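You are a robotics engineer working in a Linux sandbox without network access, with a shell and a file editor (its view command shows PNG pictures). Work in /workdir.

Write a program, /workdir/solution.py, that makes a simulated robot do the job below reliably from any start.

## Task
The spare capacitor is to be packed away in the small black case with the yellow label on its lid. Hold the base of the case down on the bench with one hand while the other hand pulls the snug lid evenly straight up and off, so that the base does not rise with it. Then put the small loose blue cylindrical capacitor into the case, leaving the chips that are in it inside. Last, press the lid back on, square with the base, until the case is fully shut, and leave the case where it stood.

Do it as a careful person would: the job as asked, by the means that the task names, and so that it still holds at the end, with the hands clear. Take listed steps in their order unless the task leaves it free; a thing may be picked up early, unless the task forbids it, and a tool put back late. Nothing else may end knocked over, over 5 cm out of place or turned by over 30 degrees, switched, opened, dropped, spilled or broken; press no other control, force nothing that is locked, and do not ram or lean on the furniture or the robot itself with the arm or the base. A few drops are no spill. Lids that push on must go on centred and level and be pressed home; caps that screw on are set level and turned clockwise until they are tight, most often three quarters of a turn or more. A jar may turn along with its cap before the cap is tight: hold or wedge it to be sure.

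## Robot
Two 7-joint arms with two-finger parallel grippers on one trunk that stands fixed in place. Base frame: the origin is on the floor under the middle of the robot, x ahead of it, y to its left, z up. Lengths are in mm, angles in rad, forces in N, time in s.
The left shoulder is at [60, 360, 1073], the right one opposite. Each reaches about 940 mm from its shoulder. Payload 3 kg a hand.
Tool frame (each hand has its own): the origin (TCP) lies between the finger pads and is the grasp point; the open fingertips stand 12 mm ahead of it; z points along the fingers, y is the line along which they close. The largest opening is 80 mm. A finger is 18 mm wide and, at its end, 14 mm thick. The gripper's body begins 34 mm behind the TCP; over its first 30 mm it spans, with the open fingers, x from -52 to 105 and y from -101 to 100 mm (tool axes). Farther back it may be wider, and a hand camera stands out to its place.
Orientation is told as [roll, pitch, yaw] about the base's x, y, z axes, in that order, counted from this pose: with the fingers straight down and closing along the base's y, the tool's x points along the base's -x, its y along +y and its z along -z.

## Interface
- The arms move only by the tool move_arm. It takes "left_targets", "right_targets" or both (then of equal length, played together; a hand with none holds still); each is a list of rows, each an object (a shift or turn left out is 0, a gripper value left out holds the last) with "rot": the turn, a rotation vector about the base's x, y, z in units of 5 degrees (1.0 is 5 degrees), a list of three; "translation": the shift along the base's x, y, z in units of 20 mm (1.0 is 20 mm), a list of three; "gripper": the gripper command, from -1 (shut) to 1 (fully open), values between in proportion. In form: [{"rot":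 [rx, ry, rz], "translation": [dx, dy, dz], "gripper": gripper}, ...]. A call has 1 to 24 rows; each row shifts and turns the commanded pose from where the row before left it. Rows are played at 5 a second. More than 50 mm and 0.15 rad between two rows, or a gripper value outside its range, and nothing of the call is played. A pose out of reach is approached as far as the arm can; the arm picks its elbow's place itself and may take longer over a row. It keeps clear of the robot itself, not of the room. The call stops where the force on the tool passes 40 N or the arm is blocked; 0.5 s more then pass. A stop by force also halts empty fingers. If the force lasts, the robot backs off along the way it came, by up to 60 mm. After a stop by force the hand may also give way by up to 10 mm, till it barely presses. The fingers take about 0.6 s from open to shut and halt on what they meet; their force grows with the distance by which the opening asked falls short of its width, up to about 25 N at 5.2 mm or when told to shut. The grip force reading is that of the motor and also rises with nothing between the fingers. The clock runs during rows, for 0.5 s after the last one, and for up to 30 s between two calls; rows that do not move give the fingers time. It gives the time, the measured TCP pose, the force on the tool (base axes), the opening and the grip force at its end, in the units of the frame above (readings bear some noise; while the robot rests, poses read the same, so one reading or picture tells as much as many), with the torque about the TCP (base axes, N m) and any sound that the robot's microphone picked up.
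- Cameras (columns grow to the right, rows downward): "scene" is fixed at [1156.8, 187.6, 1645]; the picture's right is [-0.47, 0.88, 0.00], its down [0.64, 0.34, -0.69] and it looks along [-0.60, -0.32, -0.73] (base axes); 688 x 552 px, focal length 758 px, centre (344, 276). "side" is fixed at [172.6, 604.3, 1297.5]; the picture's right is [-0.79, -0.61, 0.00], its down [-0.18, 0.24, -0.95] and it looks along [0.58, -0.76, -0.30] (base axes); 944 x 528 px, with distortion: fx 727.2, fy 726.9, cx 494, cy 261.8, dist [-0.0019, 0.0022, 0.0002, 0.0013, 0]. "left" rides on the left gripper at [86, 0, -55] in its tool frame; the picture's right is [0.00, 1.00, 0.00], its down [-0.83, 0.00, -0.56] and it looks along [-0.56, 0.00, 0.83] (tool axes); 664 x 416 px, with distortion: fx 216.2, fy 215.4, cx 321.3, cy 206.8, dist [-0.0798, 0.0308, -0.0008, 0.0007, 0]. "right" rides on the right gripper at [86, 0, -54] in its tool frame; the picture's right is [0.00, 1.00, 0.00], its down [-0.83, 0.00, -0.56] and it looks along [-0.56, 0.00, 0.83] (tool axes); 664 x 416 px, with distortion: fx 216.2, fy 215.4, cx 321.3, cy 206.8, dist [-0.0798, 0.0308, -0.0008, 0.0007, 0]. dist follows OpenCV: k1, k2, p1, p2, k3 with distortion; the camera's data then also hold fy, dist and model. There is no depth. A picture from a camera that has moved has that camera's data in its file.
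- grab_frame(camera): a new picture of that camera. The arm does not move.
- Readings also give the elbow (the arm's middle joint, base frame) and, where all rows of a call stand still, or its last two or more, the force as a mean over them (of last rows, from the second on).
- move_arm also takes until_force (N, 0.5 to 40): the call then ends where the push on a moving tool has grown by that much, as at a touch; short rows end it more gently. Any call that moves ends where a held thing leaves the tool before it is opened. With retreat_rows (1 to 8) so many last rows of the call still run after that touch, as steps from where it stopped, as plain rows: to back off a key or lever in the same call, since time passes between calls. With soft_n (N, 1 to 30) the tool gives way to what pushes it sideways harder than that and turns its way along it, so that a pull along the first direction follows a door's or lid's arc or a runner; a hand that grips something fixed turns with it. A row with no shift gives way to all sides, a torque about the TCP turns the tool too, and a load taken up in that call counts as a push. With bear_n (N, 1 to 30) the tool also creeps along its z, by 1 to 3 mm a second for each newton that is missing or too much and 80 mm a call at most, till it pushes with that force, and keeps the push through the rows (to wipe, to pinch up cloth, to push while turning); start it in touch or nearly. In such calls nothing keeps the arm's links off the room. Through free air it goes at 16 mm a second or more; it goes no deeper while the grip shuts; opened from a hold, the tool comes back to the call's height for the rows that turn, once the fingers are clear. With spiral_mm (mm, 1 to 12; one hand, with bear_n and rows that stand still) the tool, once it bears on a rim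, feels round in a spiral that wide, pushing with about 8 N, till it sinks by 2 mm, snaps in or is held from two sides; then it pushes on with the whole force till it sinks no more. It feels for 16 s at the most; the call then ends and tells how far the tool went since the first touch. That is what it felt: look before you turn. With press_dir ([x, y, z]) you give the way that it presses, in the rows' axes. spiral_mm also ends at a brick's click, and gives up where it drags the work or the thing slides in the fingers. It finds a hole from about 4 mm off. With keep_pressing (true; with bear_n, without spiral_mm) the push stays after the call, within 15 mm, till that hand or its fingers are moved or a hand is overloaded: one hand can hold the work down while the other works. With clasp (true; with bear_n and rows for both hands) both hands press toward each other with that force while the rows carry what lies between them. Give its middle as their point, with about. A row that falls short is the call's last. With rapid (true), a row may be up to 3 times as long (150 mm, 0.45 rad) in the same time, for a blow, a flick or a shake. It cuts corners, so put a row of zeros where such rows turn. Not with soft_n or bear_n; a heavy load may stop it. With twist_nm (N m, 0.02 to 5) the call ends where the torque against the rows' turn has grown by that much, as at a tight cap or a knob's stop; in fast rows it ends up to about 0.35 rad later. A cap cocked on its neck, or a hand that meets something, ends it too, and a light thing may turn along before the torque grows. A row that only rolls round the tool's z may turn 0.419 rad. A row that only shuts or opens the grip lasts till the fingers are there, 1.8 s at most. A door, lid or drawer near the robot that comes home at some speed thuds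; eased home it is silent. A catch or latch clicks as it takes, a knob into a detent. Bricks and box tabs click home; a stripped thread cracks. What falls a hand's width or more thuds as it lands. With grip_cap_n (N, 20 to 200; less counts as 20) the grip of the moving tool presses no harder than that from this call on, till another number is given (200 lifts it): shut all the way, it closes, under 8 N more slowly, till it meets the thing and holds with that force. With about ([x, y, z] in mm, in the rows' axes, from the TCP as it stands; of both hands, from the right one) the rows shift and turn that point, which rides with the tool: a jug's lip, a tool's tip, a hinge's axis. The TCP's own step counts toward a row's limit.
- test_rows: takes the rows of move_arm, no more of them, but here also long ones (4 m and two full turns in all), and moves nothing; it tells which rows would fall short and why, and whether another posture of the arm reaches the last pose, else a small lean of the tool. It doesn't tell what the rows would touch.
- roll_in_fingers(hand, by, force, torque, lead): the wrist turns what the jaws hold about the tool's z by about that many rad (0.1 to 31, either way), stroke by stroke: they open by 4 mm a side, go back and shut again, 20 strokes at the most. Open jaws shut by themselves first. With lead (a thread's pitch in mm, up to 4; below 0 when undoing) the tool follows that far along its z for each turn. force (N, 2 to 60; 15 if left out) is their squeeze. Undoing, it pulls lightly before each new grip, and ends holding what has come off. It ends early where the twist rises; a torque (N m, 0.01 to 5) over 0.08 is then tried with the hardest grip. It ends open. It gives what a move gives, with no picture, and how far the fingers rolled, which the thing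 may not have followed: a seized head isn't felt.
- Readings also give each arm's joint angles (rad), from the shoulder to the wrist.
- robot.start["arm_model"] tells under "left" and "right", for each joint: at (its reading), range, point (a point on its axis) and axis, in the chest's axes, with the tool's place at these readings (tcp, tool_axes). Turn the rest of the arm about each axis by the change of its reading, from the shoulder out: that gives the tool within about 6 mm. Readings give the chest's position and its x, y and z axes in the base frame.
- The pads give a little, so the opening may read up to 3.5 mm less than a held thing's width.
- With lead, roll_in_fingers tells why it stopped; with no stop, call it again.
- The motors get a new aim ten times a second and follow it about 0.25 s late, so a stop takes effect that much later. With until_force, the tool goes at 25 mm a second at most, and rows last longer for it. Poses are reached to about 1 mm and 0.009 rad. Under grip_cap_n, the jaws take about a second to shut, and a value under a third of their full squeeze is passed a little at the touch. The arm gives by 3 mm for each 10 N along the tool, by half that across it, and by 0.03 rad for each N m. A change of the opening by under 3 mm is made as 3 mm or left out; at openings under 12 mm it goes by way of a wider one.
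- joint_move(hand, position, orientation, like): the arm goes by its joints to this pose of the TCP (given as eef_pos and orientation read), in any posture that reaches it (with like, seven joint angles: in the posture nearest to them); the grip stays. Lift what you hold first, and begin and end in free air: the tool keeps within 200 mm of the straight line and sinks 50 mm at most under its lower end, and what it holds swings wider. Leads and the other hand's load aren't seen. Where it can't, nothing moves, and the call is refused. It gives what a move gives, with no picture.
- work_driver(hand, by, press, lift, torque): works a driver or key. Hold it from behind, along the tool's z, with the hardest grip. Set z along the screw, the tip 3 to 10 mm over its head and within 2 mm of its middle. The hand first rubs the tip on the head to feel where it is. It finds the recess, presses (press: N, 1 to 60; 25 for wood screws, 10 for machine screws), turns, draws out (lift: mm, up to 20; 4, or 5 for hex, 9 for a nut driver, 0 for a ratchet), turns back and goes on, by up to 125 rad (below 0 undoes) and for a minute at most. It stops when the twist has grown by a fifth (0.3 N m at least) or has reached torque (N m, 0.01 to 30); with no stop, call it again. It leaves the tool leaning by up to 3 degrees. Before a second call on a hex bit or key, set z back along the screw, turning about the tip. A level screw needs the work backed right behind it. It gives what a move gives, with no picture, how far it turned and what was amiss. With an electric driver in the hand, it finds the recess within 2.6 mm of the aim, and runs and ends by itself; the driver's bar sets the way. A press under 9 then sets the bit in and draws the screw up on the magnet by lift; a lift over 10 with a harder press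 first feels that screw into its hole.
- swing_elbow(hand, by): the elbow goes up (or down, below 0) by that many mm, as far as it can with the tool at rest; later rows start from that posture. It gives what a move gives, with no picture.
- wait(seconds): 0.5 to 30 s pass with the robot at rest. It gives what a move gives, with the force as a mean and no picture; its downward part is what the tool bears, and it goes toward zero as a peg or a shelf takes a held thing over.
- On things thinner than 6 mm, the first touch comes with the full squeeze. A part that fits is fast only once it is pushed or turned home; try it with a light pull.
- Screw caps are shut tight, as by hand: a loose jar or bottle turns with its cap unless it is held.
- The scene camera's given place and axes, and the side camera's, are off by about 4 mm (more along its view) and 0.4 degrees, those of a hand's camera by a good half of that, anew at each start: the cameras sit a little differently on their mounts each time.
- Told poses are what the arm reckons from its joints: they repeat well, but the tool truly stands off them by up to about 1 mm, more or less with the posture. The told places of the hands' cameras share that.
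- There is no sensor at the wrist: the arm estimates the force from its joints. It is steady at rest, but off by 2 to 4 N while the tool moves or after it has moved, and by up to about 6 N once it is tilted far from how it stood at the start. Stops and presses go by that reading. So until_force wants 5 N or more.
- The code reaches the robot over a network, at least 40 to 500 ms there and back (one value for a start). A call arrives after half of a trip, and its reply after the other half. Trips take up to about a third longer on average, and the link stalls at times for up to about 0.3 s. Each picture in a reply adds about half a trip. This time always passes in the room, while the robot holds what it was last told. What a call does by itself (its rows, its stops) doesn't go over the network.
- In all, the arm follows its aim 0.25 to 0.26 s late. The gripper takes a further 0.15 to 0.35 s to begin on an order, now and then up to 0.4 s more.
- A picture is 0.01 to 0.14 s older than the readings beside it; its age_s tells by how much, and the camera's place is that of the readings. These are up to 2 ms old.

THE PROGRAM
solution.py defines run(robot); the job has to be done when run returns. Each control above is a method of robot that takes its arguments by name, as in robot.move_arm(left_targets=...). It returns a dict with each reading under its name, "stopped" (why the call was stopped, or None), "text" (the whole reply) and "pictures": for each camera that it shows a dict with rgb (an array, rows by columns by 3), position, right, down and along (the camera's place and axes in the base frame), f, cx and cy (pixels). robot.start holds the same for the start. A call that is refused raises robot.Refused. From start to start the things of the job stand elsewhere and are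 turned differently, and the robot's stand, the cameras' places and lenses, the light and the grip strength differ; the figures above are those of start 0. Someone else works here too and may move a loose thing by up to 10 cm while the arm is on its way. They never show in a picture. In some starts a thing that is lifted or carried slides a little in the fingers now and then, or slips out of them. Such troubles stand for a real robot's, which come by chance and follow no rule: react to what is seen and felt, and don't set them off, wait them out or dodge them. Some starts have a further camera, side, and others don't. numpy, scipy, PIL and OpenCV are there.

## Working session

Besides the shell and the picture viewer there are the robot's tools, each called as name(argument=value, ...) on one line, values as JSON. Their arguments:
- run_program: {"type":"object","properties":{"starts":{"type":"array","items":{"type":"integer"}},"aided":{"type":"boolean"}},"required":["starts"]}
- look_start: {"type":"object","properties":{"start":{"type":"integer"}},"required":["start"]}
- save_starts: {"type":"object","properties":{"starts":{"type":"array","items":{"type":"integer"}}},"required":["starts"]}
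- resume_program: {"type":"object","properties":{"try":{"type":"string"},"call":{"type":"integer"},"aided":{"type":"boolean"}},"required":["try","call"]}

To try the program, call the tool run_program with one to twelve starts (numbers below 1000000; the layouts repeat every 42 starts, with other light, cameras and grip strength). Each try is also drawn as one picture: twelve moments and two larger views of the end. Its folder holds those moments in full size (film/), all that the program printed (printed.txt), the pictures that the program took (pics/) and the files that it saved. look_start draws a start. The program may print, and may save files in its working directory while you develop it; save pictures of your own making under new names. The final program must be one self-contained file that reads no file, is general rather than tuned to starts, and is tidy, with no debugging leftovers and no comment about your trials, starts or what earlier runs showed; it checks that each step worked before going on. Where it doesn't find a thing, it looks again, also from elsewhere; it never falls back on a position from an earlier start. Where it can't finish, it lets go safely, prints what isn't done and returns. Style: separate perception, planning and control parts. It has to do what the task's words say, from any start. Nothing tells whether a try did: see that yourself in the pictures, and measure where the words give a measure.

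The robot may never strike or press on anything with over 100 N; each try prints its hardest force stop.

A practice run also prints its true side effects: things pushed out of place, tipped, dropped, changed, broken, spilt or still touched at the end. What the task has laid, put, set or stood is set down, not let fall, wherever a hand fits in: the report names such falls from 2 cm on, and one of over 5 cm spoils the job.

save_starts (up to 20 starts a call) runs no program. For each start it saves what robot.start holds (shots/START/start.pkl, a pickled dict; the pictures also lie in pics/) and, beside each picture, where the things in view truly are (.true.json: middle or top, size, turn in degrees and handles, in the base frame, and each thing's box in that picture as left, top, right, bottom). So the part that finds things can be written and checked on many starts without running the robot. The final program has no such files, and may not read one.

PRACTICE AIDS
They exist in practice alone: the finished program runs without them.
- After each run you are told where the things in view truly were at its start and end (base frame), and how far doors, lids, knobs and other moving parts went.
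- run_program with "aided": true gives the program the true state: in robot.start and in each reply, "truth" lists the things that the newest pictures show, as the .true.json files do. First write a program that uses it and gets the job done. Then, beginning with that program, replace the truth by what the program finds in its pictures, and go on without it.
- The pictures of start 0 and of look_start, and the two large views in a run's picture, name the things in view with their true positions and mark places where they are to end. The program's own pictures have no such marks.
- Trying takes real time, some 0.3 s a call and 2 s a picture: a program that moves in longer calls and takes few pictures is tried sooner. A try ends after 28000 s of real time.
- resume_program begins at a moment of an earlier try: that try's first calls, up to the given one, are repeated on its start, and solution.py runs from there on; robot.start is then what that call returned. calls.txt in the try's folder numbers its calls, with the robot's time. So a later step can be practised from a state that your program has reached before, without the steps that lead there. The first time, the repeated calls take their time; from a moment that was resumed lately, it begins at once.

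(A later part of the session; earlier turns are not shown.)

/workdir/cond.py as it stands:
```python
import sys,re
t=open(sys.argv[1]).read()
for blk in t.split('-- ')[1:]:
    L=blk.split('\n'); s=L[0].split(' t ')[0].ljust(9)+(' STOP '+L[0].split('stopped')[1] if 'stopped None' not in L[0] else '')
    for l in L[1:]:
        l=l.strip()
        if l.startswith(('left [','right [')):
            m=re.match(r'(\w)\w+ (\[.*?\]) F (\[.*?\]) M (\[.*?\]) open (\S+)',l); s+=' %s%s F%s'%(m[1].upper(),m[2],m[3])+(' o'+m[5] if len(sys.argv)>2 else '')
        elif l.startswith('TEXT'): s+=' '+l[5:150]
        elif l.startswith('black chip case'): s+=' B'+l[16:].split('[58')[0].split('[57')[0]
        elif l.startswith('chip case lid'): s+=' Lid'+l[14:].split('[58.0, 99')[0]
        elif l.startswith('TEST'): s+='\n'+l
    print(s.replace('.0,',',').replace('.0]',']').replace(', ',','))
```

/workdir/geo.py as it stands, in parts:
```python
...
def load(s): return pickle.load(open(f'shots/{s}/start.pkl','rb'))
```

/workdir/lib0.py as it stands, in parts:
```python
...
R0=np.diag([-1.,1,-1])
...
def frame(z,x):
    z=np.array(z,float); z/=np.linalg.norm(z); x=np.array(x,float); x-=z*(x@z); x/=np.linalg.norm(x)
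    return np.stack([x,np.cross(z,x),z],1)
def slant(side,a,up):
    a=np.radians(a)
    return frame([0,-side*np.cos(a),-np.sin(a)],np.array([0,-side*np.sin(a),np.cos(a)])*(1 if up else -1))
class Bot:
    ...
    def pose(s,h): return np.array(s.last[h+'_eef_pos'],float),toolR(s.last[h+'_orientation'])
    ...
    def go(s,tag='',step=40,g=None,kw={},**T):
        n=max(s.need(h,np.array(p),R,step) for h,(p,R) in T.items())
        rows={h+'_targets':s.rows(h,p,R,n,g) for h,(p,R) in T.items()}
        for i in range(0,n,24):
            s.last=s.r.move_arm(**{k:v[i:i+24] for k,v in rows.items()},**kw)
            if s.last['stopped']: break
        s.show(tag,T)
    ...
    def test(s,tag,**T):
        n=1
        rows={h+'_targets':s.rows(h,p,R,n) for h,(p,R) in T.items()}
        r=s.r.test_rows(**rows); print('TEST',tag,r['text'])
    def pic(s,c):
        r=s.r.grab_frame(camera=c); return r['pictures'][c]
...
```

resume_program(try="003_start21", call=31, aided=true)

```text
start 21: the program ran to its end; ended at 146 s after 58 calls; force stops 0; side effects: esd case is still touched; esd case/cap is still touched; picture: runs/005_start21/film.png
truly, at the start (base frame, mm): black chip case middle [729.0, 99.0, 870.0], turned 0.0 degrees; spare capacitor middle [839.0, -119.0, 855.0], turned 11.0 degrees; chip case lid middle [729.0, 99.0, 896.0], turned 0.0 degrees; new relay middle [936.0, -153.0, 863.0], turned -96.0 degrees; old relay middle [944.0, -254.0, 861.0], turned 15.0 degrees
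truly, at the end (base frame, mm): black chip case middle [730.0, 99.0, 870.0], turned 0.0 degrees; spare capacitor middle [839.0, -119.0, 855.0], turned 11.0 degrees; chip case lid middle [728.0, 98.0, 906.0], turned 0.0 degrees; spare chip middle [730.0, 78.0, 880.0], turned 5.0 degrees; spare chip middle [730.0, 120.0, 880.0], turned -4.0 degrees; iron cord middle [976.0, 146.0, 856.0]; flux brush middle [998.0, 48.0, 854.0], turned 2.0 degrees; lacquer brush middle [998.0, 28.0, 854.0], turned 2.0 degrees; new relay middle [936.0, -153.0, 863.0], turned -96.0 degrees; new relay middle [956.0, -155.0, 863.0], turned -96.0 degrees; pliers middle [913.0, 341.0, 858.0], turned -70.0 degrees; control board middle [965.0, -131.0, 869.0], turned -96.0 degrees; small solder reel middle [1045.0, -15.0, 866.0], turned -90.0 degrees; cover flap middle [1022.0, -142.0, 880.0], turned to -0.0 degrees (shut 0.0, open 110.0); tip tinner tin middle [1080.0, -82.0, 871.0], turned -70.0 degrees; soldering iron middle [1101.0, 235.0, 891.0], turned -90.0 degrees
truly, parts that move: cover flap turns from 0 (shut) to 110 (open) degrees: -0 at the start, -0 to -0 on the way, -0 at the end
[30.0, 10.0, 10.0]
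       chip case lid [729.0, 99.0, 905.0] 0.0 4 [58.0, 99.0, 12.0]
       spare chip [730.0, 77.0, 880.0] 5.0 0 [26.0, 24.0, 4.0]
       spare chip [730.0, 119.0, 880.0] -4.0 0 [26.0, 24.0, 4.0]
-- T t 138.7 stopped None pics []
   left [728.1, 100.4, 911.5] F [-0.2, 2.7, 0.5] M [-0.06, 0.09, 0.35] open 57.1 31.4 err [-0.9 -0.5 -0.8] rot [ 0.006 -0.002 -0.001]
   right [730.5, 52.2, 873.8] F [-0.4, 0.8, 15.3] M [-0.11, 0.03, -0.1] open 56.5 31.0 
       black chip case [730.0, 98.0, 870.0] 0.0 0 [57.0, 98.0, 40.0]
       spare capacitor [839.0, -119.0, 855.0] 11.0 0 [30.0, 10.0, 10.0]
       chip case lid [728.0, 98.0, 902.0] 0.0 4 [58.0, 99.0, 12.0]
       spare chip [730.0, 77.0, 880.0] 5.0 0 [26.0, 24.0, 4.0]
       spare chip [730.0, 119.0, 880.0] -4.0 0 [26.0, 24.0, 4.0]
-- press t 141.7 stopped None pics []
   left [729.6, 100.6, 905.2] F [-1.4, 0.8, 19.5] M [-0.04, 0.63, 0.16] open 57.1 30.9 
   right [730.1, 52.5, 873.7] F [-0.9, 1.0, 15.0] M [-0.07, -0.15, -0.24] open 56.5 30.9 
   TEXT ['heard: snap']
       black chip case [730.0, 99.0, 870.0] 0.0 0 [57.0, 98.0, 40.0]
       spare capacitor [839.0, -119.0, 855.0] 11.0 0 [30.0, 10.0, 10.0]
       chip case lid [730.0, 99.0, 896.0] 0.0 0 [58.0, 99.0, 12.0]
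       spare chip [730.0, 78.0, 880.0] 5.0 0 [26.0, 24.0, 4.0]
       spare chip [729.0, 120.0, 880.0] -4.0 0 [26.0, 24.0, 4.0]
-- up t 144.7 stopped None pics []
   left [728.3, 100.8, 912.1] F [0.8, 0.8, -0.1] M [0.04, 0.26, 0.14] open 57.1 31.3 
   right [730.1, 52.6, 873.8] F [-2.0, 1.9, 15.5] M [-0.13, -0.02, -0.13] open 56.5 31.1 
   TEXT ['heard: pop']
       black chip case [730.0, 99.0, 870.0] 0.0 0 [57.0, 98.0, 40.0]
       spare capacitor [839.0, -119.0, 855.0] 11.0 0 [30.0, 10.0, 10.0]
       chip case lid [729.0, 98.0, 903.0] 0.0 0 [58.0, 99.0, 12.0]
       spare chip [729.0, 78.0, 880.0] 5.0 0 [26.0, 24.0, 4.0]
       spare chip [729.0, 120.0, 880.0] -4.0 0 [26.0, 24.0, 4.0]
-- up2 t 146.3 stopped None pics []
   left [727.9, 100.7, 915.8] F [-0.8, 2.5, 0.3] M [-0.06, 0.14, 0.2] open 57.1 31.5 
   right [730.1, 52.6, 873.8] F [-1.9, 1.9, 15.3] M [-0.12, -0.01, -0.16] open 56.5 31.4 
       black chip case [730.0, 99.0, 870.0] 0.0 0 [57.0, 98.0, 40.0]
       spare capacitor [839.0, -119.0, 855.0] 11.0 0 [30.0, 10.0, 10.0]
       chip case lid [728.0, 98.0, 907.0] 0.0 0 [58.0, 99.0, 12.0]
       spare chip [730.0, 78.0, 880.0] 5.0 0 [26.0, 24.0, 4.0]
       spare chip [729.0, 120.0, 880.0] -4.0 0 [26.0, 24.0, 4.0]
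```

```bash
cd /workdir; python3 cond.py runs/005_start21/printed.txt | grep -v '^T  \|^up2' | cut -c1-260
```

```text
hold      L[728.7,212,946.2] F[-0.3,0.8,-0.4] R[729.2,53,873.8] F[-3.8,0.9,15.4] B[729,99,870] 0.0 0  Lid[729,209,937] 0.0 0 
over      L[728.9,102.2,925.9] F[-0.5,1.1,0.3] R[729.7,53.1,873.7] F[-2.6,1.7,15.7] B[729,99,870] 0.0 0  Lid[729,99,916] 0.0 1 
T [2,0,0,0] L[731,102.3,914.4] F[0.3,0.5,1.9] R[729.9,53.1,873.7] F[-2.3,1.3,15.4] B[729,99,870] 0.0 0  Lid[731,99,905] 0.0 0 
press     L[730.6,101.3,905.6] F[-8.9,-0.5,22.3] R[730.7,52.5,873.8] F[2.8,2.9,15.1] ['heard: snap'] B[731,98,870] 0.0 0  Lid[731,98,896] 0.0 0 
up        L[731.3,102.1,911.9] F[0.5,0.8,-1.1] R[730.5,52.5,873.9] F[0.4,2,14.3] ['heard: pop'] B[730,98,870] 0.0 0  Lid[731,99,902] 0.0 0 
T [3.2,0,0,0] L[731.9,102.1,914.4] F[-0.2,0.3,0.6] R[730.3,52.5,873.9] F[-0.3,1.9,14.1] B[730,98,870] 0.0 0  Lid[732,99,905] 0.0 1 
press     L[733.5,101.4,905.3] F[-4.2,2.3,20.7] R[730.6,52.6,873.8] F[0.2,1.6,13.7] B[730,98,870] 0.0 0  Lid[734,99,896] 0.0 0 
up        L[732.9,101.3,911.7] F[-0.2,0.8,0.5] R[730.4,52.5,873.9] F[-0.2,1.5,16.2] B[730,98,870] 0.0 0  Lid[733,99,902] 0.0 0 
T [5,0,0,0] L[734.4,101.9,913.9] F[1.1,0.3,0.5] R[730.3,52.5,873.9] F[-3.9,0.2,14.8] B[730,98,870] 0.0 0  Lid[734,99,904] 0.0 0 
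press     L[734,101.5,905.2] F[-3.2,2.1,19.7] R[730.7,52.6,873.8] F[0.2,1.7,13.8] B[730,99,870] 0.0 0  Lid[734,99,896] 0.0 0 
up        L[733.4,102.2,912.3] F[0.2,1.3,-1] R[730.5,52.5,873.8] F[-0.4,1.4,16.3] B[730,98,870] 0.0 0  Lid[734,99,903] 0.0 1 
T [0,2,0,0] L[728.4,103.8,914.3] F[-1,0.6,0.1] R[730.3,52.5,873.9] F[-0.2,2.1,14.7] B[730,98,870] 0.0 0  Lid[729,101,905] 0.0 0 
press     L[730.4,104.8,905] F[-4.7,2.1,20.6] R[730.5,52.3,873.7] F[-1.3,1.1,15.6] B[730,98,870] 0.0 0  Lid[731,102,895] 0.0 0 
up        L[729.4,105.1,911.6] F[-1.1,2.5,1.4] R[730.6,52.5,873.8] F[-1.3,0.2,14.9] B[730,98,870] 0.0 0  Lid[730,102,902] 0.0 0 
T [0,3.2,0,0] L[729.5,105.9,914] F[2.4,2.8,0.3] R[730.6,52.7,873.8] F[-1.4,0.4,14.7] B[730,99,870] 0.0 0  Lid[730,103,904] 0.0 0 
press     L[729.8,104.6,905.2] F[-2.6,2.9,21.3] R[730.6,52.6,873.7] F[0.7,2.6,15.7] B[730,98,870] 0.0 0  Lid[730,102,896] 0.0 0 
up        L[728.5,104.2,912.4] F[-1.3,0.2,0.3] R[730.4,52.4,873.8] F[0.1,1.5,14.5] B[730,98,870] 0.0 0  Lid[729,101,903] 0.0 0 
T [0,5,0,0] L[728.6,106.8,914.7] F[0.9,0.1,1.7] R[730.2,52.2,873.9] F[-0.6,1.1,14.7] B[730,98,870] 0.0 0  Lid[729,104,905] 0.0 0 
press     L[730.6,107.7,904.8] F[-3.8,1,23.8] R[730.4,52.3,873.8] F[-0.3,1.3,13.9] B[730,98,870] 0.0 0  Lid[731,105,895] 0.0 0 
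up        L[729.7,108.2,911.3] F[0.7,1.1,0.2] R[730.6,52.4,873.9] F[-1.6,0.8,14.8] B[730,98,870] 0.0 0  Lid[730,105,902] 0.0 0 
T [0,0,3,0] L[728.7,101.6,914.5] F[-0.1,1,1.2] R[730.7,52.4,873.9] F[-1.4,1.4,14.5] B[730,98,870] 0.0 0  Lid[729,99,905] 3.0 0 
press     L[729.5,101.6,905.4] F[-1.4,1.3,22.3] R[730.3,52.7,873.8] F[0.4,2.4,15.8] ['heard: snap'] B[730,99,870] 0.0 0  Lid[730,99,896] 3.0 0 
up        L[728.8,102.6,911.1] F[-0.1,2.4,1.6] R[730,52.6,873.9] F[-1.2,1.5,15] ['heard: pop'] B[730,99,870] 0.0 0  Lid[729,100,902] 3.0 0 
T [0,0,6,0] L[729,102.6,913.4] F[0.3,0.8,1.2] R[730,52.5,873.9] F[-1.4,1,15] B[730,99,870] 0.0 0  Lid[729,100,904] 6.0 0 
press     L[729.3,101.6,905.4] F[-6.1,3.4,21.2] R[730.3,52.6,873.8] F[0.7,1.9,14.3] ['heard: snap'] B[730,99,870] 0.0 0  Lid[730,99,896] 6.0 0 
up        L[729.1,101.5,912.3] F[-0.2,1.8,-0.2] R[730.3,52.6,873.9] F[-0.8,1.9,14.5] ['heard: pop'] B[730,99,870] 0.0 0  Lid[730,99,903] 6.0 0 
T [0,0,10,0] L[728.3,102.2,914] F[-1.5,0.6,-0.5] R[730.3,52.5,873.9] F[-0.8,1.7,14.2] B[730,99,870] 0.0 0  Lid[729,99,905] 10.0 0 
press     L[729.4,101.5,905.4] F[-5.4,0.1,20.1] R[730.5,52.6,873.8] F[1.6,2.7,15.1] ['heard: snap'] B[730,99,870] 0.0 0  Lid[730,99,896] 10.0 0 
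up        L[729.3,101.7,912] F[0,0.9,0.9] R[730.4,52.7,873.9] F[-0.3,1.6,15.3] ['heard: pop'] B[730,99,870] 0.0 0  Lid[730,99,903] 10.0 0 
T [0,0,0,3] L[729.1,102.3,914.4] F[0.6,0,-1.3] R[730.4,52.5,873.8] F[-0.7,1.2,15.8] B[730,99,870] 0.0 0  Lid[729,100,905] 0.0 3 
press     L[730.1,100.8,905.3] F[-5.6,1.8,18.4] R[730.6,52.3,873.7] F[2,1.7,14.3] ['heard: snap'] B[730,98,870] 0.0 0  Lid[730,98,896] 0.0 0 
up        L[729.1,100.7,912.2] F[-1.3,2,0.6] R[730.5,52.2,873.8] F[-0.5,0.6,15.4] ['heard: pop'] B[730,98,870] 0.0 0  Lid[729,98,903] 0.0 1 
T [0,0,0,6] L[729.2,101.2,914.7] F[0.3,2.3,0.4] R[730.5,52.2,873.8] F[-0.4,0.4,14.9] B[730,98,870] 0.0 0  Lid[729,99,905] 0.0 4 
press     L[729.6,100.6,905.2] F[-1.4,0.8,19.5] R[730.1,52.5,873.7] F[-0.9,1,15] ['heard: snap'] B[730,99,870] 0.0 0  Lid[730,99,896] 0.0 0 
up        L[728.3,100.8,912.1] F[0.8,0.8,-0.1] R[730.1,52.6,873.8] F[-2,1.9,15.5] ['heard: pop'] B[730,99,870] 0.0 0  Lid[729,98,903] 0.0 0 
```

```bash
cd /workdir; cat > exp4.py <<'E'
def wd(t,z,sh):
    P=t-207*z-sh; a=P@z; return np.hypot(a,np.sqrt(P@P-a*a)-88)
def run(robot):
    b=Bot(robot); sh=np.array([60,-360,1073.])
    RR=slant(-1,40,1)
    b.go('pre',right=(np.array([740,40,1000.]),RR))
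    for x in (780,790,795,800,805,810):
        p=np.array([x,103,950.]); b.test('hold %d wd %.0f'%(x,wd(p,RR[:,2],sh)),right=(p,RR))
    for x in (780,790,795,800):
        p=np.array([x,103,950.]); b.go('hold %d wd %.0f'%(x,wd(p,RR[:,2],sh)),step=15,right=(p,RR)); print('TEST',b.last['right_joint angles'])
    b.go('back',right=(np.array([740,-60,1000.]),RR))
    b.go('vert',right=(np.array([740,-100,960.]),R0))
    for x in (810,820,825,830,835):
        p=np.array([x,-160,920.]); b.test('vert %d wd %.0f'%(x,wd(p,R0[:,2],sh)),right=(p,R0))
    for x in (810,820,825,830,835):
        p=np.array([x,-160,920.]); b.go('vert %d wd %.0f'%(x,wd(p,R0[:,2],sh)),step=15,right=(p,R0)); print('TEST',b.last['right_joint angles'])
    b.pic('right')
    b.go('vert',right=(np.array([740,-100,960.]),R0))
    for a in (90,180):
        R=Rot.from_euler('z',a,degrees=True).as_matrix()@R0
        b.go('spin',right=(np.array([740,-100,960.]),R)); print('TEST',b.last['right_joint angles'])
    R=frame([np.sin(.6)*np.cos(.35),np.sin(.6)*np.sin(.35),-np.cos(.6)],[np.cos(.35),np.sin(.35),0])
    for x in (770,790,800,810):
        p=np.array([x,149,950.]); b.test('out %d wd %.0f'%(x,wd(p,R[:,2],sh)),right=(p,R)); b.go('out',step=25,right=(p,R)); print('TEST',b.last['right_joint angles'])
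    b.pic('right'); b.pic('scene')
E
cat lib0.py exp4.py > solution.py
```

```text
(no output)
```

run_program(starts=[20])

```text
start 20: the program ran to its end; ended at 33 s after 37 calls; force stops 0; side effects: none; picture: runs/006_start20/film.png
truly, at the start (base frame, mm): black chip case middle [779.0, 149.0, 870.0], turned 0.0 degrees; spare capacitor middle [698.0, 151.0, 855.0], turned 135.0 degrees; chip case lid middle [779.0, 149.0, 896.0], turned 0.0 degrees
truly, at the end (base frame, mm): black chip case middle [779.0, 149.0, 870.0], turned 0.0 degrees; spare capacitor middle [698.0, 151.0, 855.0], turned 135.0 degrees; chip case lid middle [779.0, 149.0, 896.0], turned 0.0 degrees; iron cord middle [1026.0, 196.0, 856.0]; flux brush middle [1048.0, 98.0, 854.0], turned 2.0 degrees; lacquer brush middle [1048.0, 78.0, 854.0], turned 2.0 degrees; pliers middle [963.0, 391.0, 858.0], turned -70.0 degrees; new relay middle [986.0, -103.0, 863.0], turned -96.0 degrees; small solder reel middle [1095.0, 35.0, 866.0], turned -90.0 degrees; new relay middle [1006.0, -105.0, 863.0], turned -96.0 degrees; control board middle [1015.0, -81.0, 869.0], turned -96.0 degrees; soldering iron middle [1151.0, 285.0, 891.0], turned -90.0 degrees; cover flap middle [1072.0, -92.0, 880.0], turned to -0.0 degrees (shut 0.0, open 110.0); tip tinner tin middle [1130.0, -32.0, 871.0], turned -70.0 degrees; preheater power key middle [971.0, 500.0, 876.0], slid to -0.0 (shut 0.0, open 2.0); iron stand middle [1168.0, 285.0, 876.0], turned -90.0 degrees
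truly, parts that move: cover flap turns from 0 (shut) to 110 (open) degrees: -0 at the start, -0 to -0 on the way, -0 at the end; key ring turns from -70 (shut) to 70 (open) degrees: -0 at the start, -0 to -0 on the way, -0 at the end; preheater power key slides from 0 (shut) to 2 (open) mm: -0 at the start, -0 to -0 on the way, -0 at the end
 right [835.6, -159.5, 920.5] F [-0.2, 1.3, -1.7] M [-0.3, 0.01, 0.12] open 79.9 0.0 err [0.6 0.5 0.5] rot [-0.005  0.002  0.007]
TEST [0.244, 1.131, 0.023, 0.665, -0.026, 1.349, 0.253]
-- vert t 20.3 stopped None pics []
   left [586.6, 381.5, 1167.1] F [1.3, 0.1, -0.7] M [0.02, 0.17, 0.11] open 79.9 0.1 
   right [740.1, -101.4, 958.6] F [-1.3, 2.6, -2.7] M [-0.32, 0.05, 0.13] open 79.9 0.0 err [ 0.1 -1.4 -1.4] rot [ 0.002 -0.004 -0.005]
-- spin t 23.3 stopped None pics []
   left [586.3, 381.7, 1167.2] F [0.6, 0.1, -0.4] M [-0.06, 0.03, 0.17] open 79.9 0.1 
   right [739.9, -98.9, 961.2] F [0.9, -0.1, -2.4] M [-0.15, 0.23, 0.08] open 79.9 0.1 err [-0.1  1.1  1.2] rot [-0.005 -0.     0.003]
TEST [0.147, 0.695, 0.304, 1.365, -0.22, 1.117, -1.096]
-- spin t 26.3 stopped None pics []
   left [586.2, 381.6, 1167.3] F [0.5, 0.8, -0.5] M [-0.19, -0.01, 0.13] open 79.9 0.2 
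   right [740.5, -101.2, 959.7] F [-1.7, 0.6, -2.2] M [-0.05, -0.12, 0.15] open 79.9 0.0 err [ 0.5 -1.2 -0.3] rot [0.002 0.005 0.002]
TEST [-0.037, 0.752, 0.56, 1.358, -0.405, 1.15, -2.576]
TEST out 770 wd 688 every row is in reach
-- out t 29.2 stopped None pics []
   left [586.3, 381.6, 1167.3] F [0.6, 1.0, -0.6] M [-0.2, -0.01, 0.06] open 79.9 0.1 
   right [769.1, 148.6, 949.3] F [-0.4, 0.6, -0.9] M [-0.14, 0.05, 0.13] open 79.9 0.0 err [-0.9 -0.4 -0.7] rot [-0.     0.001 -0.004]
TEST [0.394, 1.035, 0.415, 1.026, -0.801, 0.639, -2.436]
TEST out 790 wd 704 every row is in reach
-- out t 30.1 stopped None pics []
   left [586.1, 381.4, 1167.4] F [0.0, 1.3, -1.0] M [-0.13, -0.04, 0.04] open 79.9 0.0 
   right [789.3, 149.8, 950.8] F [-1.4, -1.4, -0.6] M [-0.13, 0.05, 0.21] open 79.9 0.1 err [-0.7  0.8  0.8] rot [ 0.001  0.002 -0.003]
TEST [0.419, 1.136, 0.431, 0.841, -0.764, 0.702, -2.525]
TEST out 800 wd 712 every row is in reach
-- out t 31.0 stopped None pics []
   left [586.1, 381.5, 1167.4] F [-0.3, 1.4, -0.9] M [-0.09, -0.07, 0.03] open 79.9 0.1 
   right [800.4, 148.9, 949.6] F [-0.9, -0.3, -0.4] M [-0.1, 0.11, 0.09] open 79.9 0.0 err [ 0.4 -0.1 -0.4] rot [-0.001 -0.006  0.005]
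TEST [0.438, 1.204, 0.436, 0.721, -0.749, 0.735, -2.583]
TEST out 810 wd 720 every row is in reach
-- out t 32.3 stopped None pics []
   left [586.2, 381.7, 1167.4] F [0.3, 0.6, -0.9] M [0.06, 0.08, 0.12] open 79.9 0.0 
   right [810.1, 147.8, 949.7] F [-1.3, 2.5, -0.7] M [-0.43, 0.07, -0.21] open 79.9 0.1 err [ 0.1 -1.2 -0.3] rot [-0.002 -0.001 -0.003]
TEST [0.574, 1.311, 0.145, 0.476, -0.374, 0.792, -2.735]
```

```bash
cd /workdir; grep -v '^   left\|TEXT' runs/006_start20/printed.txt | cut -c1-230 | sed 's/ M \[.*open 80.0 0.[0-9]//; s/stopped None pics \[\]//' | tr '\n' ' ' | sed 's/-- /\n/g; s/TEST \([a-z]\)/\nTEST \1/g'
```

```text
pre t 3.2     right [741.2, 40.1, 999.9] F [2.4, -0.5, 0.6] M [-0.12, 0.43, 0.25] open 79.9 0.1 err [ 1.2  0.1 -0.1] rot [-0.002  0.003  0.001] 
TEST hold 780 wd 698 every row is in reach 
TEST hold 790 wd 707 every row is in reach 
TEST hold 795 wd 712 every row is in reach 
TEST hold 800 wd 716 every row is in reach 
TEST hold 805 wd 721 every row is in reach 
TEST hold 810 wd 725 right hand would fall short: row 1 (row 1: the arm is stretched; short by 7.0 mm and 0.0 rad; no clear posture reaches the last pose from here; it does with the tool turned by [0.0, -0.332, -0.401] rad about t 
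hold 780 wd 698 t 5.6     right [779.3, 103.3, 949.3] F [-0.1, -1.7, 1.9] M [-0.1, 0.17, 0.02] open 79.9 0.2 err [-0.7  0.3 -0.7] rot [-0.002  0.002  0.002] TEST [0.372, 1.063, 0.162, 0.911, 0.822, 0.939, 1.567] 
hold 790 wd 707 t 6.4     right [789.7, 103.4, 950.6] F [1.0, -1.3, 0.3] M [-0.08, 0.32, 0.18] open 79.9 0.1 err [-0.3  0.4  0.6] rot [ 0.005 -0.003  0.002] TEST [0.374, 1.127, 0.159, 0.798, 0.806, 0.976, 1.595] 
hold 795 wd 712 t 7.3     right [795.7, 102.4, 950.3] F [0.6, -0.4, 1.7] M [-0.32, 0.35, 0.22] open 79.9 0.2 err [ 0.7 -0.6  0.3] rot [-0.002  0.001 -0.007] TEST [0.379, 1.169, 0.148, 0.726, 0.789, 0.998, 1.63] 
hold 800 wd 716 t 8.1     right [800.0, 103.1, 950.1] F [0.0, -0.6, -0.5] M [-0.03, 0.33, 0.11] open 79.9 0.0 err [0.  0.1 0.1] rot [-0.002  0.001  0.001] TEST [0.384, 1.25, 0.145, 0.585, 0.764, 1.054, 1.67] 
back t 9.8     right [739.2, -59.9, 999.9] F [0.2, 0.7, -0.5] M [-0.2, 0.12, 0.13] open 79.9 0.1 err [-0.8  0.1 -0.1] rot [ 0.002 -0.001 -0.002] 
vert t 13.0     right [741.5, -100.4, 959.7] F [1.3, -0.1, -0.6] M [0.07, 0.27, 0.0] open 79.9 0.0 err [ 1.5 -0.4 -0.3] rot [-0.004 -0.002  0.007] 
TEST vert 810 wd 690 every row is in reach 
TEST vert 820 wd 700 every row is in reach 
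TEST vert 825 wd 705 every row is in reach 
TEST vert 830 wd 710 every row is in reach 
TEST vert 835 wd 714 every row is in reach 
vert 810 wd 690 t 15.5     right [809.5, -159.7, 920.4] F [-0.3, 0.7, -1.9] M [-0.15, 0.23, 0.18] open 79.9 0.1 err [-0.5  0.3  0.4] rot [ 0.     0.    -0.006] TEST [0.246, 0.923, 0.026, 1.042, -0.023, 1.18, 0.274] 
vert 820 wd 700 t 16.5     right [820.8, -160.1, 919.0] F [2.4, 2.5, -2.1] M [-0.38, 0.42, 0.09] open 79.9 0.0 err [ 0.8 -0.1 -1. ] rot [-0.002  0.002  0.003] TEST [0.244, 0.991, 0.024, 0.922, -0.024, 1.232, 0.262] 
vert 825 wd 705 t 17.3     right [825.0, -160.3, 919.8] F [-2.2, 0.3, -2.2] M [-0.16, -0.09, 0.0] open 79.9 0.1 err [ 0.  -0.3 -0.2] rot [ 0.004 -0.001 -0.004] TEST [0.241, 1.012, 0.026, 0.881, -0.021, 1.244, 0.265] 
vert 830 wd 710 t 18.1     right [829.1, -159.8, 920.5] F [-0.3, 1.1, 0.7] M [-0.11, 0.06, -0.04] open 79.9 0.1 err [-0.9  0.2  0.5] rot [ 0.004 -0.001 -0.002] TEST [0.243, 1.049, 0.026, 0.813, -0.021, 1.278, 0.264] 
vert 835 wd 714 t 18.9     right [835.6, -159.5, 920.5] F [-0.2, 1.3, -1.7] M [-0.3, 0.01, 0.12] open 79.9 0.0 err [0.6 0.5 0.5] rot [-0.005  0.002  0.007] TEST [0.244, 1.131, 0.023, 0.665, -0.026, 1.349, 0.253] 
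vert t 20.3     right [740.1, -101.4, 958.6] F [-1.3, 2.6, -2.7] M [-0.32, 0.05, 0.13] open 79.9 0.0 err [ 0.1 -1.4 -1.4] rot [ 0.002 -0.004 -0.005] 
spin t 23.3     right [739.9, -98.9, 961.2] F [0.9, -0.1, -2.4] M [-0.15, 0.23, 0.08] open 79.9 0.1 err [-0.1  1.1  1.2] rot [-0.005 -0.     0.003] TEST [0.147, 0.695, 0.304, 1.365, -0.22, 1.117, -1.096] 
spin t 26.3     right [740.5, -101.2, 959.7] F [-1.7, 0.6, -2.2] M [-0.05, -0.12, 0.15] open 79.9 0.0 err [ 0.5 -1.2 -0.3] rot [0.002 0.005 0.002] TEST [-0.037, 0.752, 0.56, 1.358, -0.405, 1.15, -2.576] 
TEST out 770 wd 688 every row is in reach 
out t 29.2     right [769.1, 148.6, 949.3] F [-0.4, 0.6, -0.9] M [-0.14, 0.05, 0.13] open 79.9 0.0 err [-0.9 -0.4 -0.7] rot [-0.     0.001 -0.004] TEST [0.394, 1.035, 0.415, 1.026, -0.801, 0.639, -2.436] 
TEST out 790 wd 704 every row is in reach 
out t 30.1     right [789.3, 149.8, 950.8] F [-1.4, -1.4, -0.6] M [-0.13, 0.05, 0.21] open 79.9 0.1 err [-0.7  0.8  0.8] rot [ 0.001  0.002 -0.003] TEST [0.419, 1.136, 0.431, 0.841, -0.764, 0.702, -2.525] 
TEST out 800 wd 712 every row is in reach 
out t 31.0     right [800.4, 148.9, 949.6] F [-0.9, -0.3, -0.4] M [-0.1, 0.11, 0.09] open 79.9 0.0 err [ 0.4 -0.1 -0.4] rot [-0.001 -0.006  0.005] TEST [0.438, 1.204, 0.436, 0.721, -0.749, 0.735, -2.583] 
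TEST out 810 wd 720 every row is in reach 
out t 32.3     right [810.1, 147.8, 949.7] F [-1.3, 2.5, -0.7] M [-0.43, 0.07, -0.21] open 79.9 0.1 err [ 0.1 -1.2 -0.3] rot [-0.002 -0.001 -0.003] TEST [0.574, 1.311, 0.145, 0.476, -0.374, 0.792, -2.735] 
```

```bash
mkdir -p /workdir/src; cd /workdir/src
cat > a_head.py <<'E'
"""Pack the spare capacitor into the black chip case.

The left hand takes the lid and keeps it. The right hand holds the base down
while the lid comes off, fetches the capacitor, and holds the base again while
the lid is pressed home. Lengths are in mm, angles in rad, forces in N.
"""
from collections import namedtuple

import cv2
import numpy as np
from scipy.optimize import least_squares
from scipy.spatial.transform import Rotation

# The things. The case's frame stands on the bench under its middle, with x
# across the case and y along it.
BASE_SIZE = np.array([57.0, 98.0, 40.0])
LID_SIZE = np.array([58.0, 99.0, 12.0])
LABEL_SIZE = np.array([44.0, 17.0])
LABEL_OFFSET = 27.0
WALL = 3.0
FOAM_TOP = 28.0
CHIP_TOP = 32.0
CAN_RADIUS = 5.0
CAN_LENGTH = 16.0
LEAD_LENGTH = 14.0

HANDS = ("left", "right")
UP = np.array([0.0, 0.0, 1.0])


class Failure(Exception):
    """A step could not be done."""


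# =============================================================================
# Geometry
# =============================================================================

class Pose:
    """A place p and axes R (as columns)."""

    def __init__(self, p, R=np.eye(3)):
        self.p = np.array(p, float)
        self.R = np.array(R, float)

    def __matmul__(self, other):
        return Pose(self.p + self.R @ other.p, self.R @ other.R)

    def inverse(self):
        return Pose(-self.p @ self.R, self.R.T)

    def apply(self, points):
        return np.asarray(points) @ self.R.T + self.p

    def local(self, points):
        return (np.asarray(points) - self.p) @ self.R

    def shifted(self, shift):
        return Pose(self.p + shift, self.R)

    def raised(self, height):
        return self.shifted(height * UP)

    @property
    def yaw(self):
        return np.arctan2(self.R[1, 0], self.R[0, 0])

    @property
    def tilt(self):
        return np.arccos(np.clip(self.R[2, 2], -1, 1))


def turn(vector):
    return Rotation.from_rotvec(vector).as_matrix()


def turn_between(start, end):
    return Rotation.from_matrix(end @ start.T).as_rotvec()


def flat_pose(p, yaw):
    return Pose(p, turn(yaw * UP))


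def wrap(angle, period=2 * np.pi):
    return (angle + period / 2) % period - period / 2


def norm(vectors):
    return np.linalg.norm(vectors, axis=-1)


def grid(*axes):
    return np.stack(np.meshgrid(*axes, indexing="ij"), -1).reshape(-1, len(axes))


def box_distance(points, centre, size):
    """Signed distance of points from a box that is square with their frame."""
    beyond = np.abs(points - centre) - np.asarray(size) / 2
    return norm(np.maximum(beyond, 0)) + np.minimum(beyond.max(-1), 0)


Capacitor = namedtuple("Capacitor", "centre yaw leads")
Capacitor.__doc__ = "The can's middle, its axis, and the side of its leads (+1, -1, 0 if unseen)."


E
cat > c_plan.py <<'E'
# =============================================================================
# Planning
# =============================================================================

SHOULDER = {"left": np.array([60.0, 360.0, 1073.0]), "right": np.array([60.0, -360.0, 1073.0])}
WRIST_BACK, WRIST_ASIDE = 207.0, 88.0
EASY_STRETCH, HOLD_STRETCH, FULL_STRETCH = 700.0, 713.5, 716.5
LAST_JOINT_RANGE = (-3.45, 1.88)
SPIN_MIDDLE = {"left": np.radians(-65), "right": np.radians(65)}
FINGERS_DOWN = np.diag([-1.0, 1.0, -1.0])
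PICK_OPENING = 24.0
RELEASE_OPENING = 19.0


def hand_axes(heading, pitch, roll=0.0):
    """Tool axes with the camera's side toward heading and raised by pitch."""
    angles = np.stack(np.broadcast_arrays(heading, roll, -np.asarray(pitch)), -1)
    return Rotation.from_euler("ZXY", angles).as_matrix() @ np.diag([1.0, -1.0, -1.0])


# The hands lean away from each other, so that both fit on the case at once.
# These poses are in the case's frame.
LID_GRIP = Pose([0, 2, 56.3], hand_axes(np.pi / 2, np.radians(-40)))
BASE_GRIP = Pose([0, -46, 24.5], hand_axes(np.pi / 2, np.radians(50)))


def finger_points(opening):
    points = []
    for z, half_width, thickness in ((12, 9, 14.5), (-6, 9, 16), (-20, 10, 22), (-34, 11, 27)):
        inner, outer = opening / 2, opening / 2 + thickness
        points.append(grid([-half_width, 0, half_width], [-outer, -inner, inner, outer], [z]))
    return np.concatenate(points)


def palm_points():
    across = np.linspace(-101, 101, 13)
    camera = [(97, -49), (110, -68), (89, -82), (76, -62), (55, -78)]
    ring = np.linspace(0, 2 * np.pi, 12, endpoint=False)
    return np.concatenate([
        grid([-21, 0, 21], across, [-34]),
        grid([-28, 28], across, [-70, -105]),
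        grid([-52], [-17, 0, 17], [-45, -81]),
        [(x, y, z) for x, z in camera for y in (-13, 13)],
        [(50 * np.cos(a), 50 * np.sin(a), z) for a in ring for z in (-110, -165)],
    ])


PALM = palm_points()


def stretch(hand, p, R):
    """The shortest distance from the shoulder to the wrist for a tool pose."""
    z = R[..., 2]
    arm = p - WRIST_BACK * z - SHOULDER[hand]
    along = (arm * z).sum(-1)
    return np.hypot(along, norm(arm - along[..., None] * z) - WRIST_ASIDE)


def last_joint_fits(hand, p, R):
    arm = p - SHOULDER[hand]
    angle = np.arctan2(-(arm * R[..., 1]).sum(-1), -(arm * R[..., 0]).sum(-1))
    angle = -angle if hand == "right" else angle
    low, high = LAST_JOINT_RANGE
    return (angle - low) % (2 * np.pi) <= high - low


def lean_and_spin(hand, R):
    """Split tool axes into a lean and a spin, unwound as the wrist allows."""
    axis = np.cross(-UP, R[:, 2])
    lean = axis / max(norm(axis), 1e-9) * np.arctan2(norm(axis), -R[2, 2])
    spin = Pose(np.zeros(3), turn(-lean) @ R @ FINGERS_DOWN).yaw
    return lean, SPIN_MIDDLE[hand] + wrap(spin - SPIN_MIDDLE[hand])


def blend(hand, start, end, step):
    """Poses from start to end, at most step mm and a row's turn apart."""
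    lean0, spin0 = lean_and_spin(hand, start.R)
    lean1, spin1 = lean_and_spin(hand, end.R)
    angle = norm(lean1 - lean0) + abs(spin1 - spin0)
    count = int(np.ceil(max(norm(end.p - start.p) / step, angle / 0.135, 1)))
    return [Pose(start.p + t * (end.p - start.p),
                 turn(lean0 + t * (lean1 - lean0)) @ turn((spin0 + t * (spin1 - spin0)) * UP)
                 @ FINGERS_DOWN)
            for t in np.arange(1, count + 1) / count]


def excess(value, limit):
    return np.maximum(value - limit, 0)


def plan_work_spot(case, capacitor):
    """The pose nearest to the case's own at which both hands can hold it."""
    moves = grid(np.arange(-44, 1, 2.0), np.arange(-160, 161, 8.0), np.radians(np.arange(-40, 41, 10)))
    cost = norm(moves[:, :2]) + 250 * np.abs(moves[:, 2])
    for dx, dy, dyaw in moves[np.argsort(cost)]:
        spot = flat_pose(case.p + [dx, dy, 0], case.yaw + dyaw)
        grips = {"left": spot @ LID_GRIP, "right": spot @ BASE_GRIP}
        if all(stretch(hand, grip.p, grip.R) <= HOLD_STRETCH and last_joint_fits(hand, grip.p, grip.R)
               for hand, grip in grips.items()):
            return spot
    raise Failure("both hands cannot reach the case")


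def pinch_point(pitch):
    """Where the can's middle comes to lie between pads that stand on the bench."""
    slope = abs(pitch)
    height = CAN_RADIUS - 1.0
    ahead = min(height / max(np.tan(slope), 1e-6), 18 * np.cos(slope))
    middle = (ahead - height * np.tan(slope)) / 2
    side = -1.0 if pitch >= 0 else 1.0
    level = np.array([np.cos(pitch), 0, np.sin(pitch)])
    up = np.array([np.sin(pitch), 0, -np.cos(pitch)])
    return np.array([9 * side, 0, 12]) - side * middle * level + height * up


def can_outline(pitch):
    """Points on the underside of the held can and its leads, in the tool's frame."""
    level = np.array([np.cos(pitch), 0, np.sin(pitch)])
    up = np.array([np.sin(pitch), 0, -np.cos(pitch)])
    ends = np.array([-1, 1])[:, None] * level
    return pinch_point(pitch) + np.concatenate([
        ends * CAN_LENGTH / 2 - CAN_RADIUS * up, ends * (CAN_LENGTH / 2 + LEAD_LENGTH) - 2.5 * up])


def plan_release(case, bed, pitch):
    """The best (cost, tool pose) that lays a can, picked at this pitch, on the bed.

    bed is the place along the case where the foam is free. The can is to lie
    across the case, let go from as low as the chips allow.
    """
    side, skew, nod, roll = grid([0, np.pi], np.radians(np.arange(-24, 25, 6)),
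                                 np.radians(np.arange(-20, 21, 5)), np.radians(np.arange(-12, 13, 4))).T
    R = hand_axes(case.yaw + side + skew, pitch + nod, roll)
    centre = pinch_point(pitch)

    def lowest(points):
        return (R[:, 2] @ (points - centre).T).min(1)

    can_low = lowest(can_outline(pitch))
    height = np.maximum.reduce([FOAM_TOP + 1.0 - can_low,
                                CHIP_TOP + 1.8 - lowest(finger_points(RELEASE_OPENING)),
                                BASE_SIZE[2] + 4.0 - lowest(PALM[np.abs(PALM[:, 0]) < 60]),
                                20.0 - lowest(PALM)])
    p = case.apply([0, bed, 0]) + height[:, None] * UP - R @ centre
    reach = stretch("right", p, R)
    fall = height + can_low - FOAM_TOP
    cost = ((fall / 5) ** 2 + (skew / np.radians(16)) ** 2 + (nod / np.radians(12)) ** 2
            + (roll / np.radians(8)) ** 2 + (excess(reach, EASY_STRETCH) / 10) ** 2)
    cost[(reach > FULL_STRETCH) | (fall > 12) | ~last_joint_fits("right", p, R)] = np.inf
    best = cost.argmin()
    return cost[best], Pose(p[best], R[best])


Pick = namedtuple("Pick", "cost pose pitch skew")


def plan_picks(capacitor, case, bed, hazard):
    """Ways for the right hand to take the capacitor from the bench, best first.

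    The jaws close across the can, or up to some skew off that where the arm's
    reach or an obstacle asks for it. hazard(points) prices the hand's points.
    """
    pitches = np.radians(np.arange(-25, 46, 5))
    skews = np.radians([0, -7, 7, -14, 14, -21, 21, -28, 28, -36, 36, -45, 45, -55, 55])
    side, skew, index, roll = grid([0, np.pi], skews, np.arange(len(pitches)),
                                   np.radians([0, -2.5, 2.5, -5, 5])).T
    index = index.astype(int)
    pitch = pitches[index]
    R = hand_axes(capacitor.yaw + side + skew, pitch, roll)
    fingers = finger_points(PICK_OPENING)
    centres = np.array([pinch_point(angle) for angle in pitches])[index]
    p = capacitor.centre - np.einsum("nij,nj->ni", R, centres)
    p[:, 2] = capacitor.centre[2] - CAN_RADIUS + 1.0 - (R[:, 2] @ fingers.T).min(1)
    reach = stretch("right", p, R)
    release = np.array([plan_release(case, bed, angle)[0] for angle in pitches])
    cost = ((skew / np.radians(14)) ** 2 + (pitch / np.radians(28)) ** 2 + (roll / np.radians(3)) ** 2
            + excess(-pitch, 0) + (excess(reach, EASY_STRETCH) / 12) ** 2 + np.minimum(release[index], 50))
    usable = np.flatnonzero((reach <= FULL_STRETCH) & last_joint_fits("right", p, R))
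    points = p[usable, None] + np.concatenate([fingers, PALM]) @ R[usable].transpose(0, 2, 1)
    cost[usable] += hazard(points)
    return [Pick(cost[i], Pose(p[i], R[i]), pitch[i], skew[i])
            for i in usable[np.argsort(cost[usable])][:40] if np.isfinite(cost[i])]


def case_hazard(case, points):
    """The price of bringing hand points near the open base."""
    gap = box_distance(case.local(points), BASE_SIZE * UP / 2, BASE_SIZE).min(-1)
    return np.where(gap < 3, np.inf, (excess(-gap, -11) / 4) ** 2)


E
cat > ../plan_test.py <<'E'
import json,time
exec(open('src/a_head.py').read()); exec(open('src/c_plan.py').read())
for s in range(40):
    T={x['name']:x for x in json.load(open(f'shots/{s}/pics/000_scene.true.json'))['things']}
    c=T['black chip case']['centre']; case=flat_pose([c[0],c[1],850],0)
    k=T['spare capacitor']; cap=Capacitor(np.array(k['centre']),np.radians(k['yaw']),0)
    t=time.time()
    spot=plan_work_spot(case,cap)
    P=plan_picks(cap,spot,0,lambda p:case_hazard(spot,p))
    if not P: print(s,'NONE'); continue
    b=P[0]; rc,rp=plan_release(spot,0,b.pitch)
    print(s,c[:2],'shift',(spot.p-case.p)[:2],'cap',k['centre'][:2],k['yaw'],'cost %.1f pitch %.0f skew %.0f roll %.1f spin %.0f wd %.0f | rel %.1f spin %.0f z %.0f wd %.0f t %.1f'%(b.cost,np.degrees(b.pitch),np.degrees(b.skew),np.degrees(np.arcsin(b.pose.R[2,1])),np.degrees(lean_and_spin('right',b.pose.R)[1]),stretch('right',b.pose.p,b.pose.R),rc,np.degrees(lean_and_spin('right',rp.R)[1]),rp.p[2],stretch('right',rp.p,rp.R),time.time()-t))
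g=flat_pose([729,99,850],0)
for h,G in (('left',LID_GRIP),('right',BASE_GRIP)):
    P=g@G; arm=P.p-SHOULDER[h]; a=np.arctan2(-(arm*P.R[:,1]).sum(),-(arm*P.R[:,0]).sum()); print(h,-a if h=='right' else a)
E
cd ..; python3 plan_test.py
```

```text
0 [729.0, 49.0] shift [0. 0.] cap [868.0, -161.0] 110.0 cost 4.1 pitch 30 skew 14 roll -2.5 spin 123 wd 708 | rel 0.8 spin 180 z 898 wd 629 t 0.1
1 [779.0, 99.0] shift [0. 0.] cap [722.0, -186.0] 61.0 cost 1.5 pitch 20 skew 0 roll 0.0 spin 61 wd 650 | rel 1.0 spin 180 z 898 wd 697 t 0.1
2 [729.0, 99.0] shift [0. 0.] cap [717.0, -4.0] -170.0 cost 1.1 pitch 15 skew 0 roll 0.0 spin 190 wd 611 | rel 0.7 spin 180 z 897 wd 695 t 0.1
3 [828.0, 99.0] shift [-16.   0.] cap [845.0, -21.0] 67.0 cost 3.1 pitch -25 skew -7 roll 0.0 spin 60 wd 705 | rel 1.5 spin 6 z 899 wd 699 t 0.0
4 [828.0, 99.0] shift [-16.   0.] cap [806.0, -220.0] 13.0 cost 2.2 pitch 30 skew 0 roll 0.0 spin 193 wd 583 | rel 1.1 spin 186 z 899 wd 700 t 0.1
5 [829.0, 149.0] shift [-34.  -8.] cap [845.0, -192.0] 103.0 cost 3.3 pitch 30 skew 7 roll 0.0 spin 110 wd 708 | rel 1.4 spin 186 z 899 wd 701 t 0.1
6 [729.0, 49.0] shift [0. 0.] cap [788.0, 15.0] 54.0 cost 8.5 pitch 5 skew -28 roll 0.0 spin 206 wd 712 | rel 0.6 spin 180 z 896 wd 697 t 0.0
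7 [779.0, 99.0] shift [0. 0.] cap [842.0, -187.0] 14.0 cost 1.5 pitch 20 skew 0 roll 0.0 spin 194 wd 648 | rel 1.0 spin 180 z 898 wd 697 t 0.1
8 [829.0, 99.0] shift [-14.  -8.] cap [786.0, -96.0] -100.0 cost 2.4 pitch 30 skew 7 roll 0.0 spin -93 wd 652 | rel 1.0 spin 180 z 899 wd 702 t 0.1
9 [778.0, 49.0] shift [0. 0.] cap [764.0, -240.0] -32.0 cost 1.2 pitch 15 skew 0 roll 0.0 spin 148 wd 588 | rel 0.9 spin 180 z 898 wd 693 t 0.1
10 [829.0, 99.0] shift [-14.  -8.] cap [864.0, -125.0] -128.0 cost 2.6 pitch -25 skew 0 roll 0.0 spin 52 wd 687 | rel 1.4 spin -0 z 899 wd 702 t 0.0
11 [729.0, 149.0] shift [0. 0.] cap [681.0, -23.0] 150.0 cost 1.3 pitch 15 skew 0 roll 0.0 spin 150 wd 592 | rel 1.1 spin 180 z 898 wd 699 t 0.1
12 [779.0, 99.0] shift [0. 0.] cap [759.0, -53.0] 57.0 cost 1.9 pitch -20 skew 0 roll 0.0 spin 57 wd 622 | rel 1.0 spin -0 z 898 wd 697 t 0.1
13 [779.0, 99.0] shift [0. 0.] cap [677.0, -294.0] 89.0 cost 1.5 pitch 20 skew 0 roll 0.0 spin 89 wd 546 | rel 1.0 spin 180 z 898 wd 697 t 0.1
14 [729.0, 99.0] shift [0. 0.] cap [788.0, 5.0] 74.0 cost 1.2 pitch -15 skew 0 roll 0.0 spin 74 wd 692 | rel 0.7 spin -0 z 897 wd 695 t 0.0
15 [729.0, 149.0] shift [0. 0.] cap [679.0, 4.0] -43.0 cost 1.3 pitch 15 skew 0 roll 0.0 spin -43 wd 648 | rel 1.1 spin 180 z 898 wd 699 t 0.1
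16 [728.0, 149.0] shift [0. 0.] cap [730.0, -108.0] 170.0 cost 1.3 pitch 15 skew 0 roll 0.0 spin -10 wd 678 | rel 1.1 spin 180 z 898 wd 698 t 0.1
17 NONE
18 [729.0, 49.0] shift [0. 0.] cap [815.0, -226.0] 126.0 cost 0.7 pitch 5 skew 0 roll 0.0 spin 126 wd 671 | rel 0.6 spin 180 z 896 wd 697 t 0.1
19 [729.0, 99.0] shift [0. 0.] cap [777.0, 2.0] 0.0 cost 2.1 pitch 5 skew 0 roll -2.5 spin 180 wd 695 | rel 1.1 spin 180 z 897 wd 694 t 0.1
20 [779.0, 149.0] shift [0. 0.] cap [698.0, 151.0] 135.0 cost 3.3 pitch 30 skew 14 roll -0.0 spin 149 wd 701 | rel 1.1 spin 186 z 899 wd 703 t 0.0
21 [729.0, 99.0] shift [0. 0.] cap [839.0, -119.0] 11.0 cost 1.0 pitch 15 skew 0 roll 0.0 spin 191 wd 677 | rel 0.7 spin 180 z 897 wd 695 t 0.1
22 [779.0, 99.0] shift [0. 0.] cap [767.0, -127.0] 91.0 cost 1.5 pitch 20 skew 0 roll 0.0 spin 91 wd 681 | rel 1.0 spin 180 z 898 wd 697 t 0.1
23 [729.0, 99.0] shift [0. 0.] cap [809.0, -45.0] -151.0 cost 1.0 pitch 15 skew 0 roll 0.0 spin 209 wd 674 | rel 0.7 spin 180 z 897 wd 695 t 0.0
24 [829.0, 149.0] shift [-34.  -8.] cap [832.0, -10.0] 6.0 cost 3.0 pitch 30 skew 7 roll 0.0 spin 193 wd 673 | rel 1.4 spin 186 z 899 wd 701 t 0.0
25 [779.0, 99.0] shift [0. 0.] cap [745.0, -28.0] -125.0 cost 1.9 pitch -20 skew 0 roll 0.0 spin 55 wd 617 | rel 1.0 spin -0 z 898 wd 697 t 0.1
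26 [828.0, 99.0] shift [-16.   0.] cap [822.0, -243.0] 53.0 cost 2.7 pitch -25 skew 0 roll 0.0 spin 53 wd 628 | rel 1.5 spin 6 z 899 wd 699 t 0.1
27 [828.0, 99.0] shift [-16.   0.] cap [838.0, -303.0] 95.0 cost 2.2 pitch 30 skew 0 roll -0.0 spin 95 wd 698 | rel 1.1 spin 186 z 899 wd 700 t 0.1
28 [779.0, 99.0] shift [0. 0.] cap [678.0, -2.0] -157.0 cost 1.5 pitch 20 skew 0 roll 0.0 spin 203 wd 562 | rel 1.0 spin 180 z 898 wd 697 t 0.1
29 [779.0, 99.0] shift [0. 0.] cap [730.0, -18.0] -41.0 cost 1.8 pitch 20 skew -7 roll 0.0 spin -48 wd 686 | rel 1.0 spin 180 z 898 wd 697 t 0.1
30 [779.0, 149.0] shift [0. 0.] cap [740.0, -31.0] 25.0 cost 2.3 pitch 30 skew 0 roll 0.0 spin 205 wd 580 | rel 1.1 spin 186 z 899 wd 703 t 0.1
31 [779.0, 99.0] shift [0. 0.] cap [696.0, 84.0] -81.0 cost 3.2 pitch 10 skew 0 roll -2.5 spin 99 wd 697 | rel 1.9 spin 186 z 898 wd 703 t 0.1
32 [779.0, 99.0] shift [0. 0.] cap [664.0, -154.0] -120.0 cost 1.5 pitch 20 skew 0 roll 0.0 spin 60 wd 609 | rel 1.0 spin 180 z 898 wd 697 t 0.1
33 [729.0, 99.0] shift [0. 0.] cap [637.0, -40.0] 4.0 cost 1.0 pitch 15 skew 0 roll -0.0 spin 184 wd 526 | rel 0.7 spin 180 z 897 wd 695 t 0.1
34 [779.0, 149.0] shift [0. 0.] cap [753.0, -232.0] -94.0 cost 2.3 pitch 30 skew 0 roll 0.0 spin -94 wd 599 | rel 1.1 spin 186 z 899 wd 703 t 0.1
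35 [829.0, 49.0] shift [0. 0.] cap [787.0, -225.0] 172.0 cost 1.8 pitch 25 skew 0 roll 0.0 spin 172 wd 579 | rel 1.0 spin 180 z 899 wd 701 t 0.1
36 [829.0, 99.0] shift [-14.  -8.] cap [763.0, 13.0] -61.0 cost 3.1 pitch 25 skew -7 roll -0.0 spin -68 wd 704 | rel 1.4 spin 180 z 899 wd 702 t 0.1
37 [778.0, 99.0] shift [0. 0.] cap [805.0, -341.0] 36.0 cost 1.8 pitch 15 skew 0 roll 0.0 spin 36 wd 705 | rel 1.3 spin 186 z 898 wd 704 t 0.1
38 [829.0, 99.0] shift [-14.  -8.] cap [715.0, 101.0] 142.0 cost 2.1 pitch 30 skew 0 roll 0.0 spin 142 wd 690 | rel 1.0 spin 180 z 899 wd 702 t 0.1
39 [828.0, 149.0] shift [-30. -16.] cap [737.0, 96.0] 44.0 cost 3.9 pitch 30 skew -14 roll -0.0 spin 210 wd 640 | rel 1.4 spin 186 z 899 wd 699 t 0.1
left -1.435231128405603
right 1.7387236793284018
```

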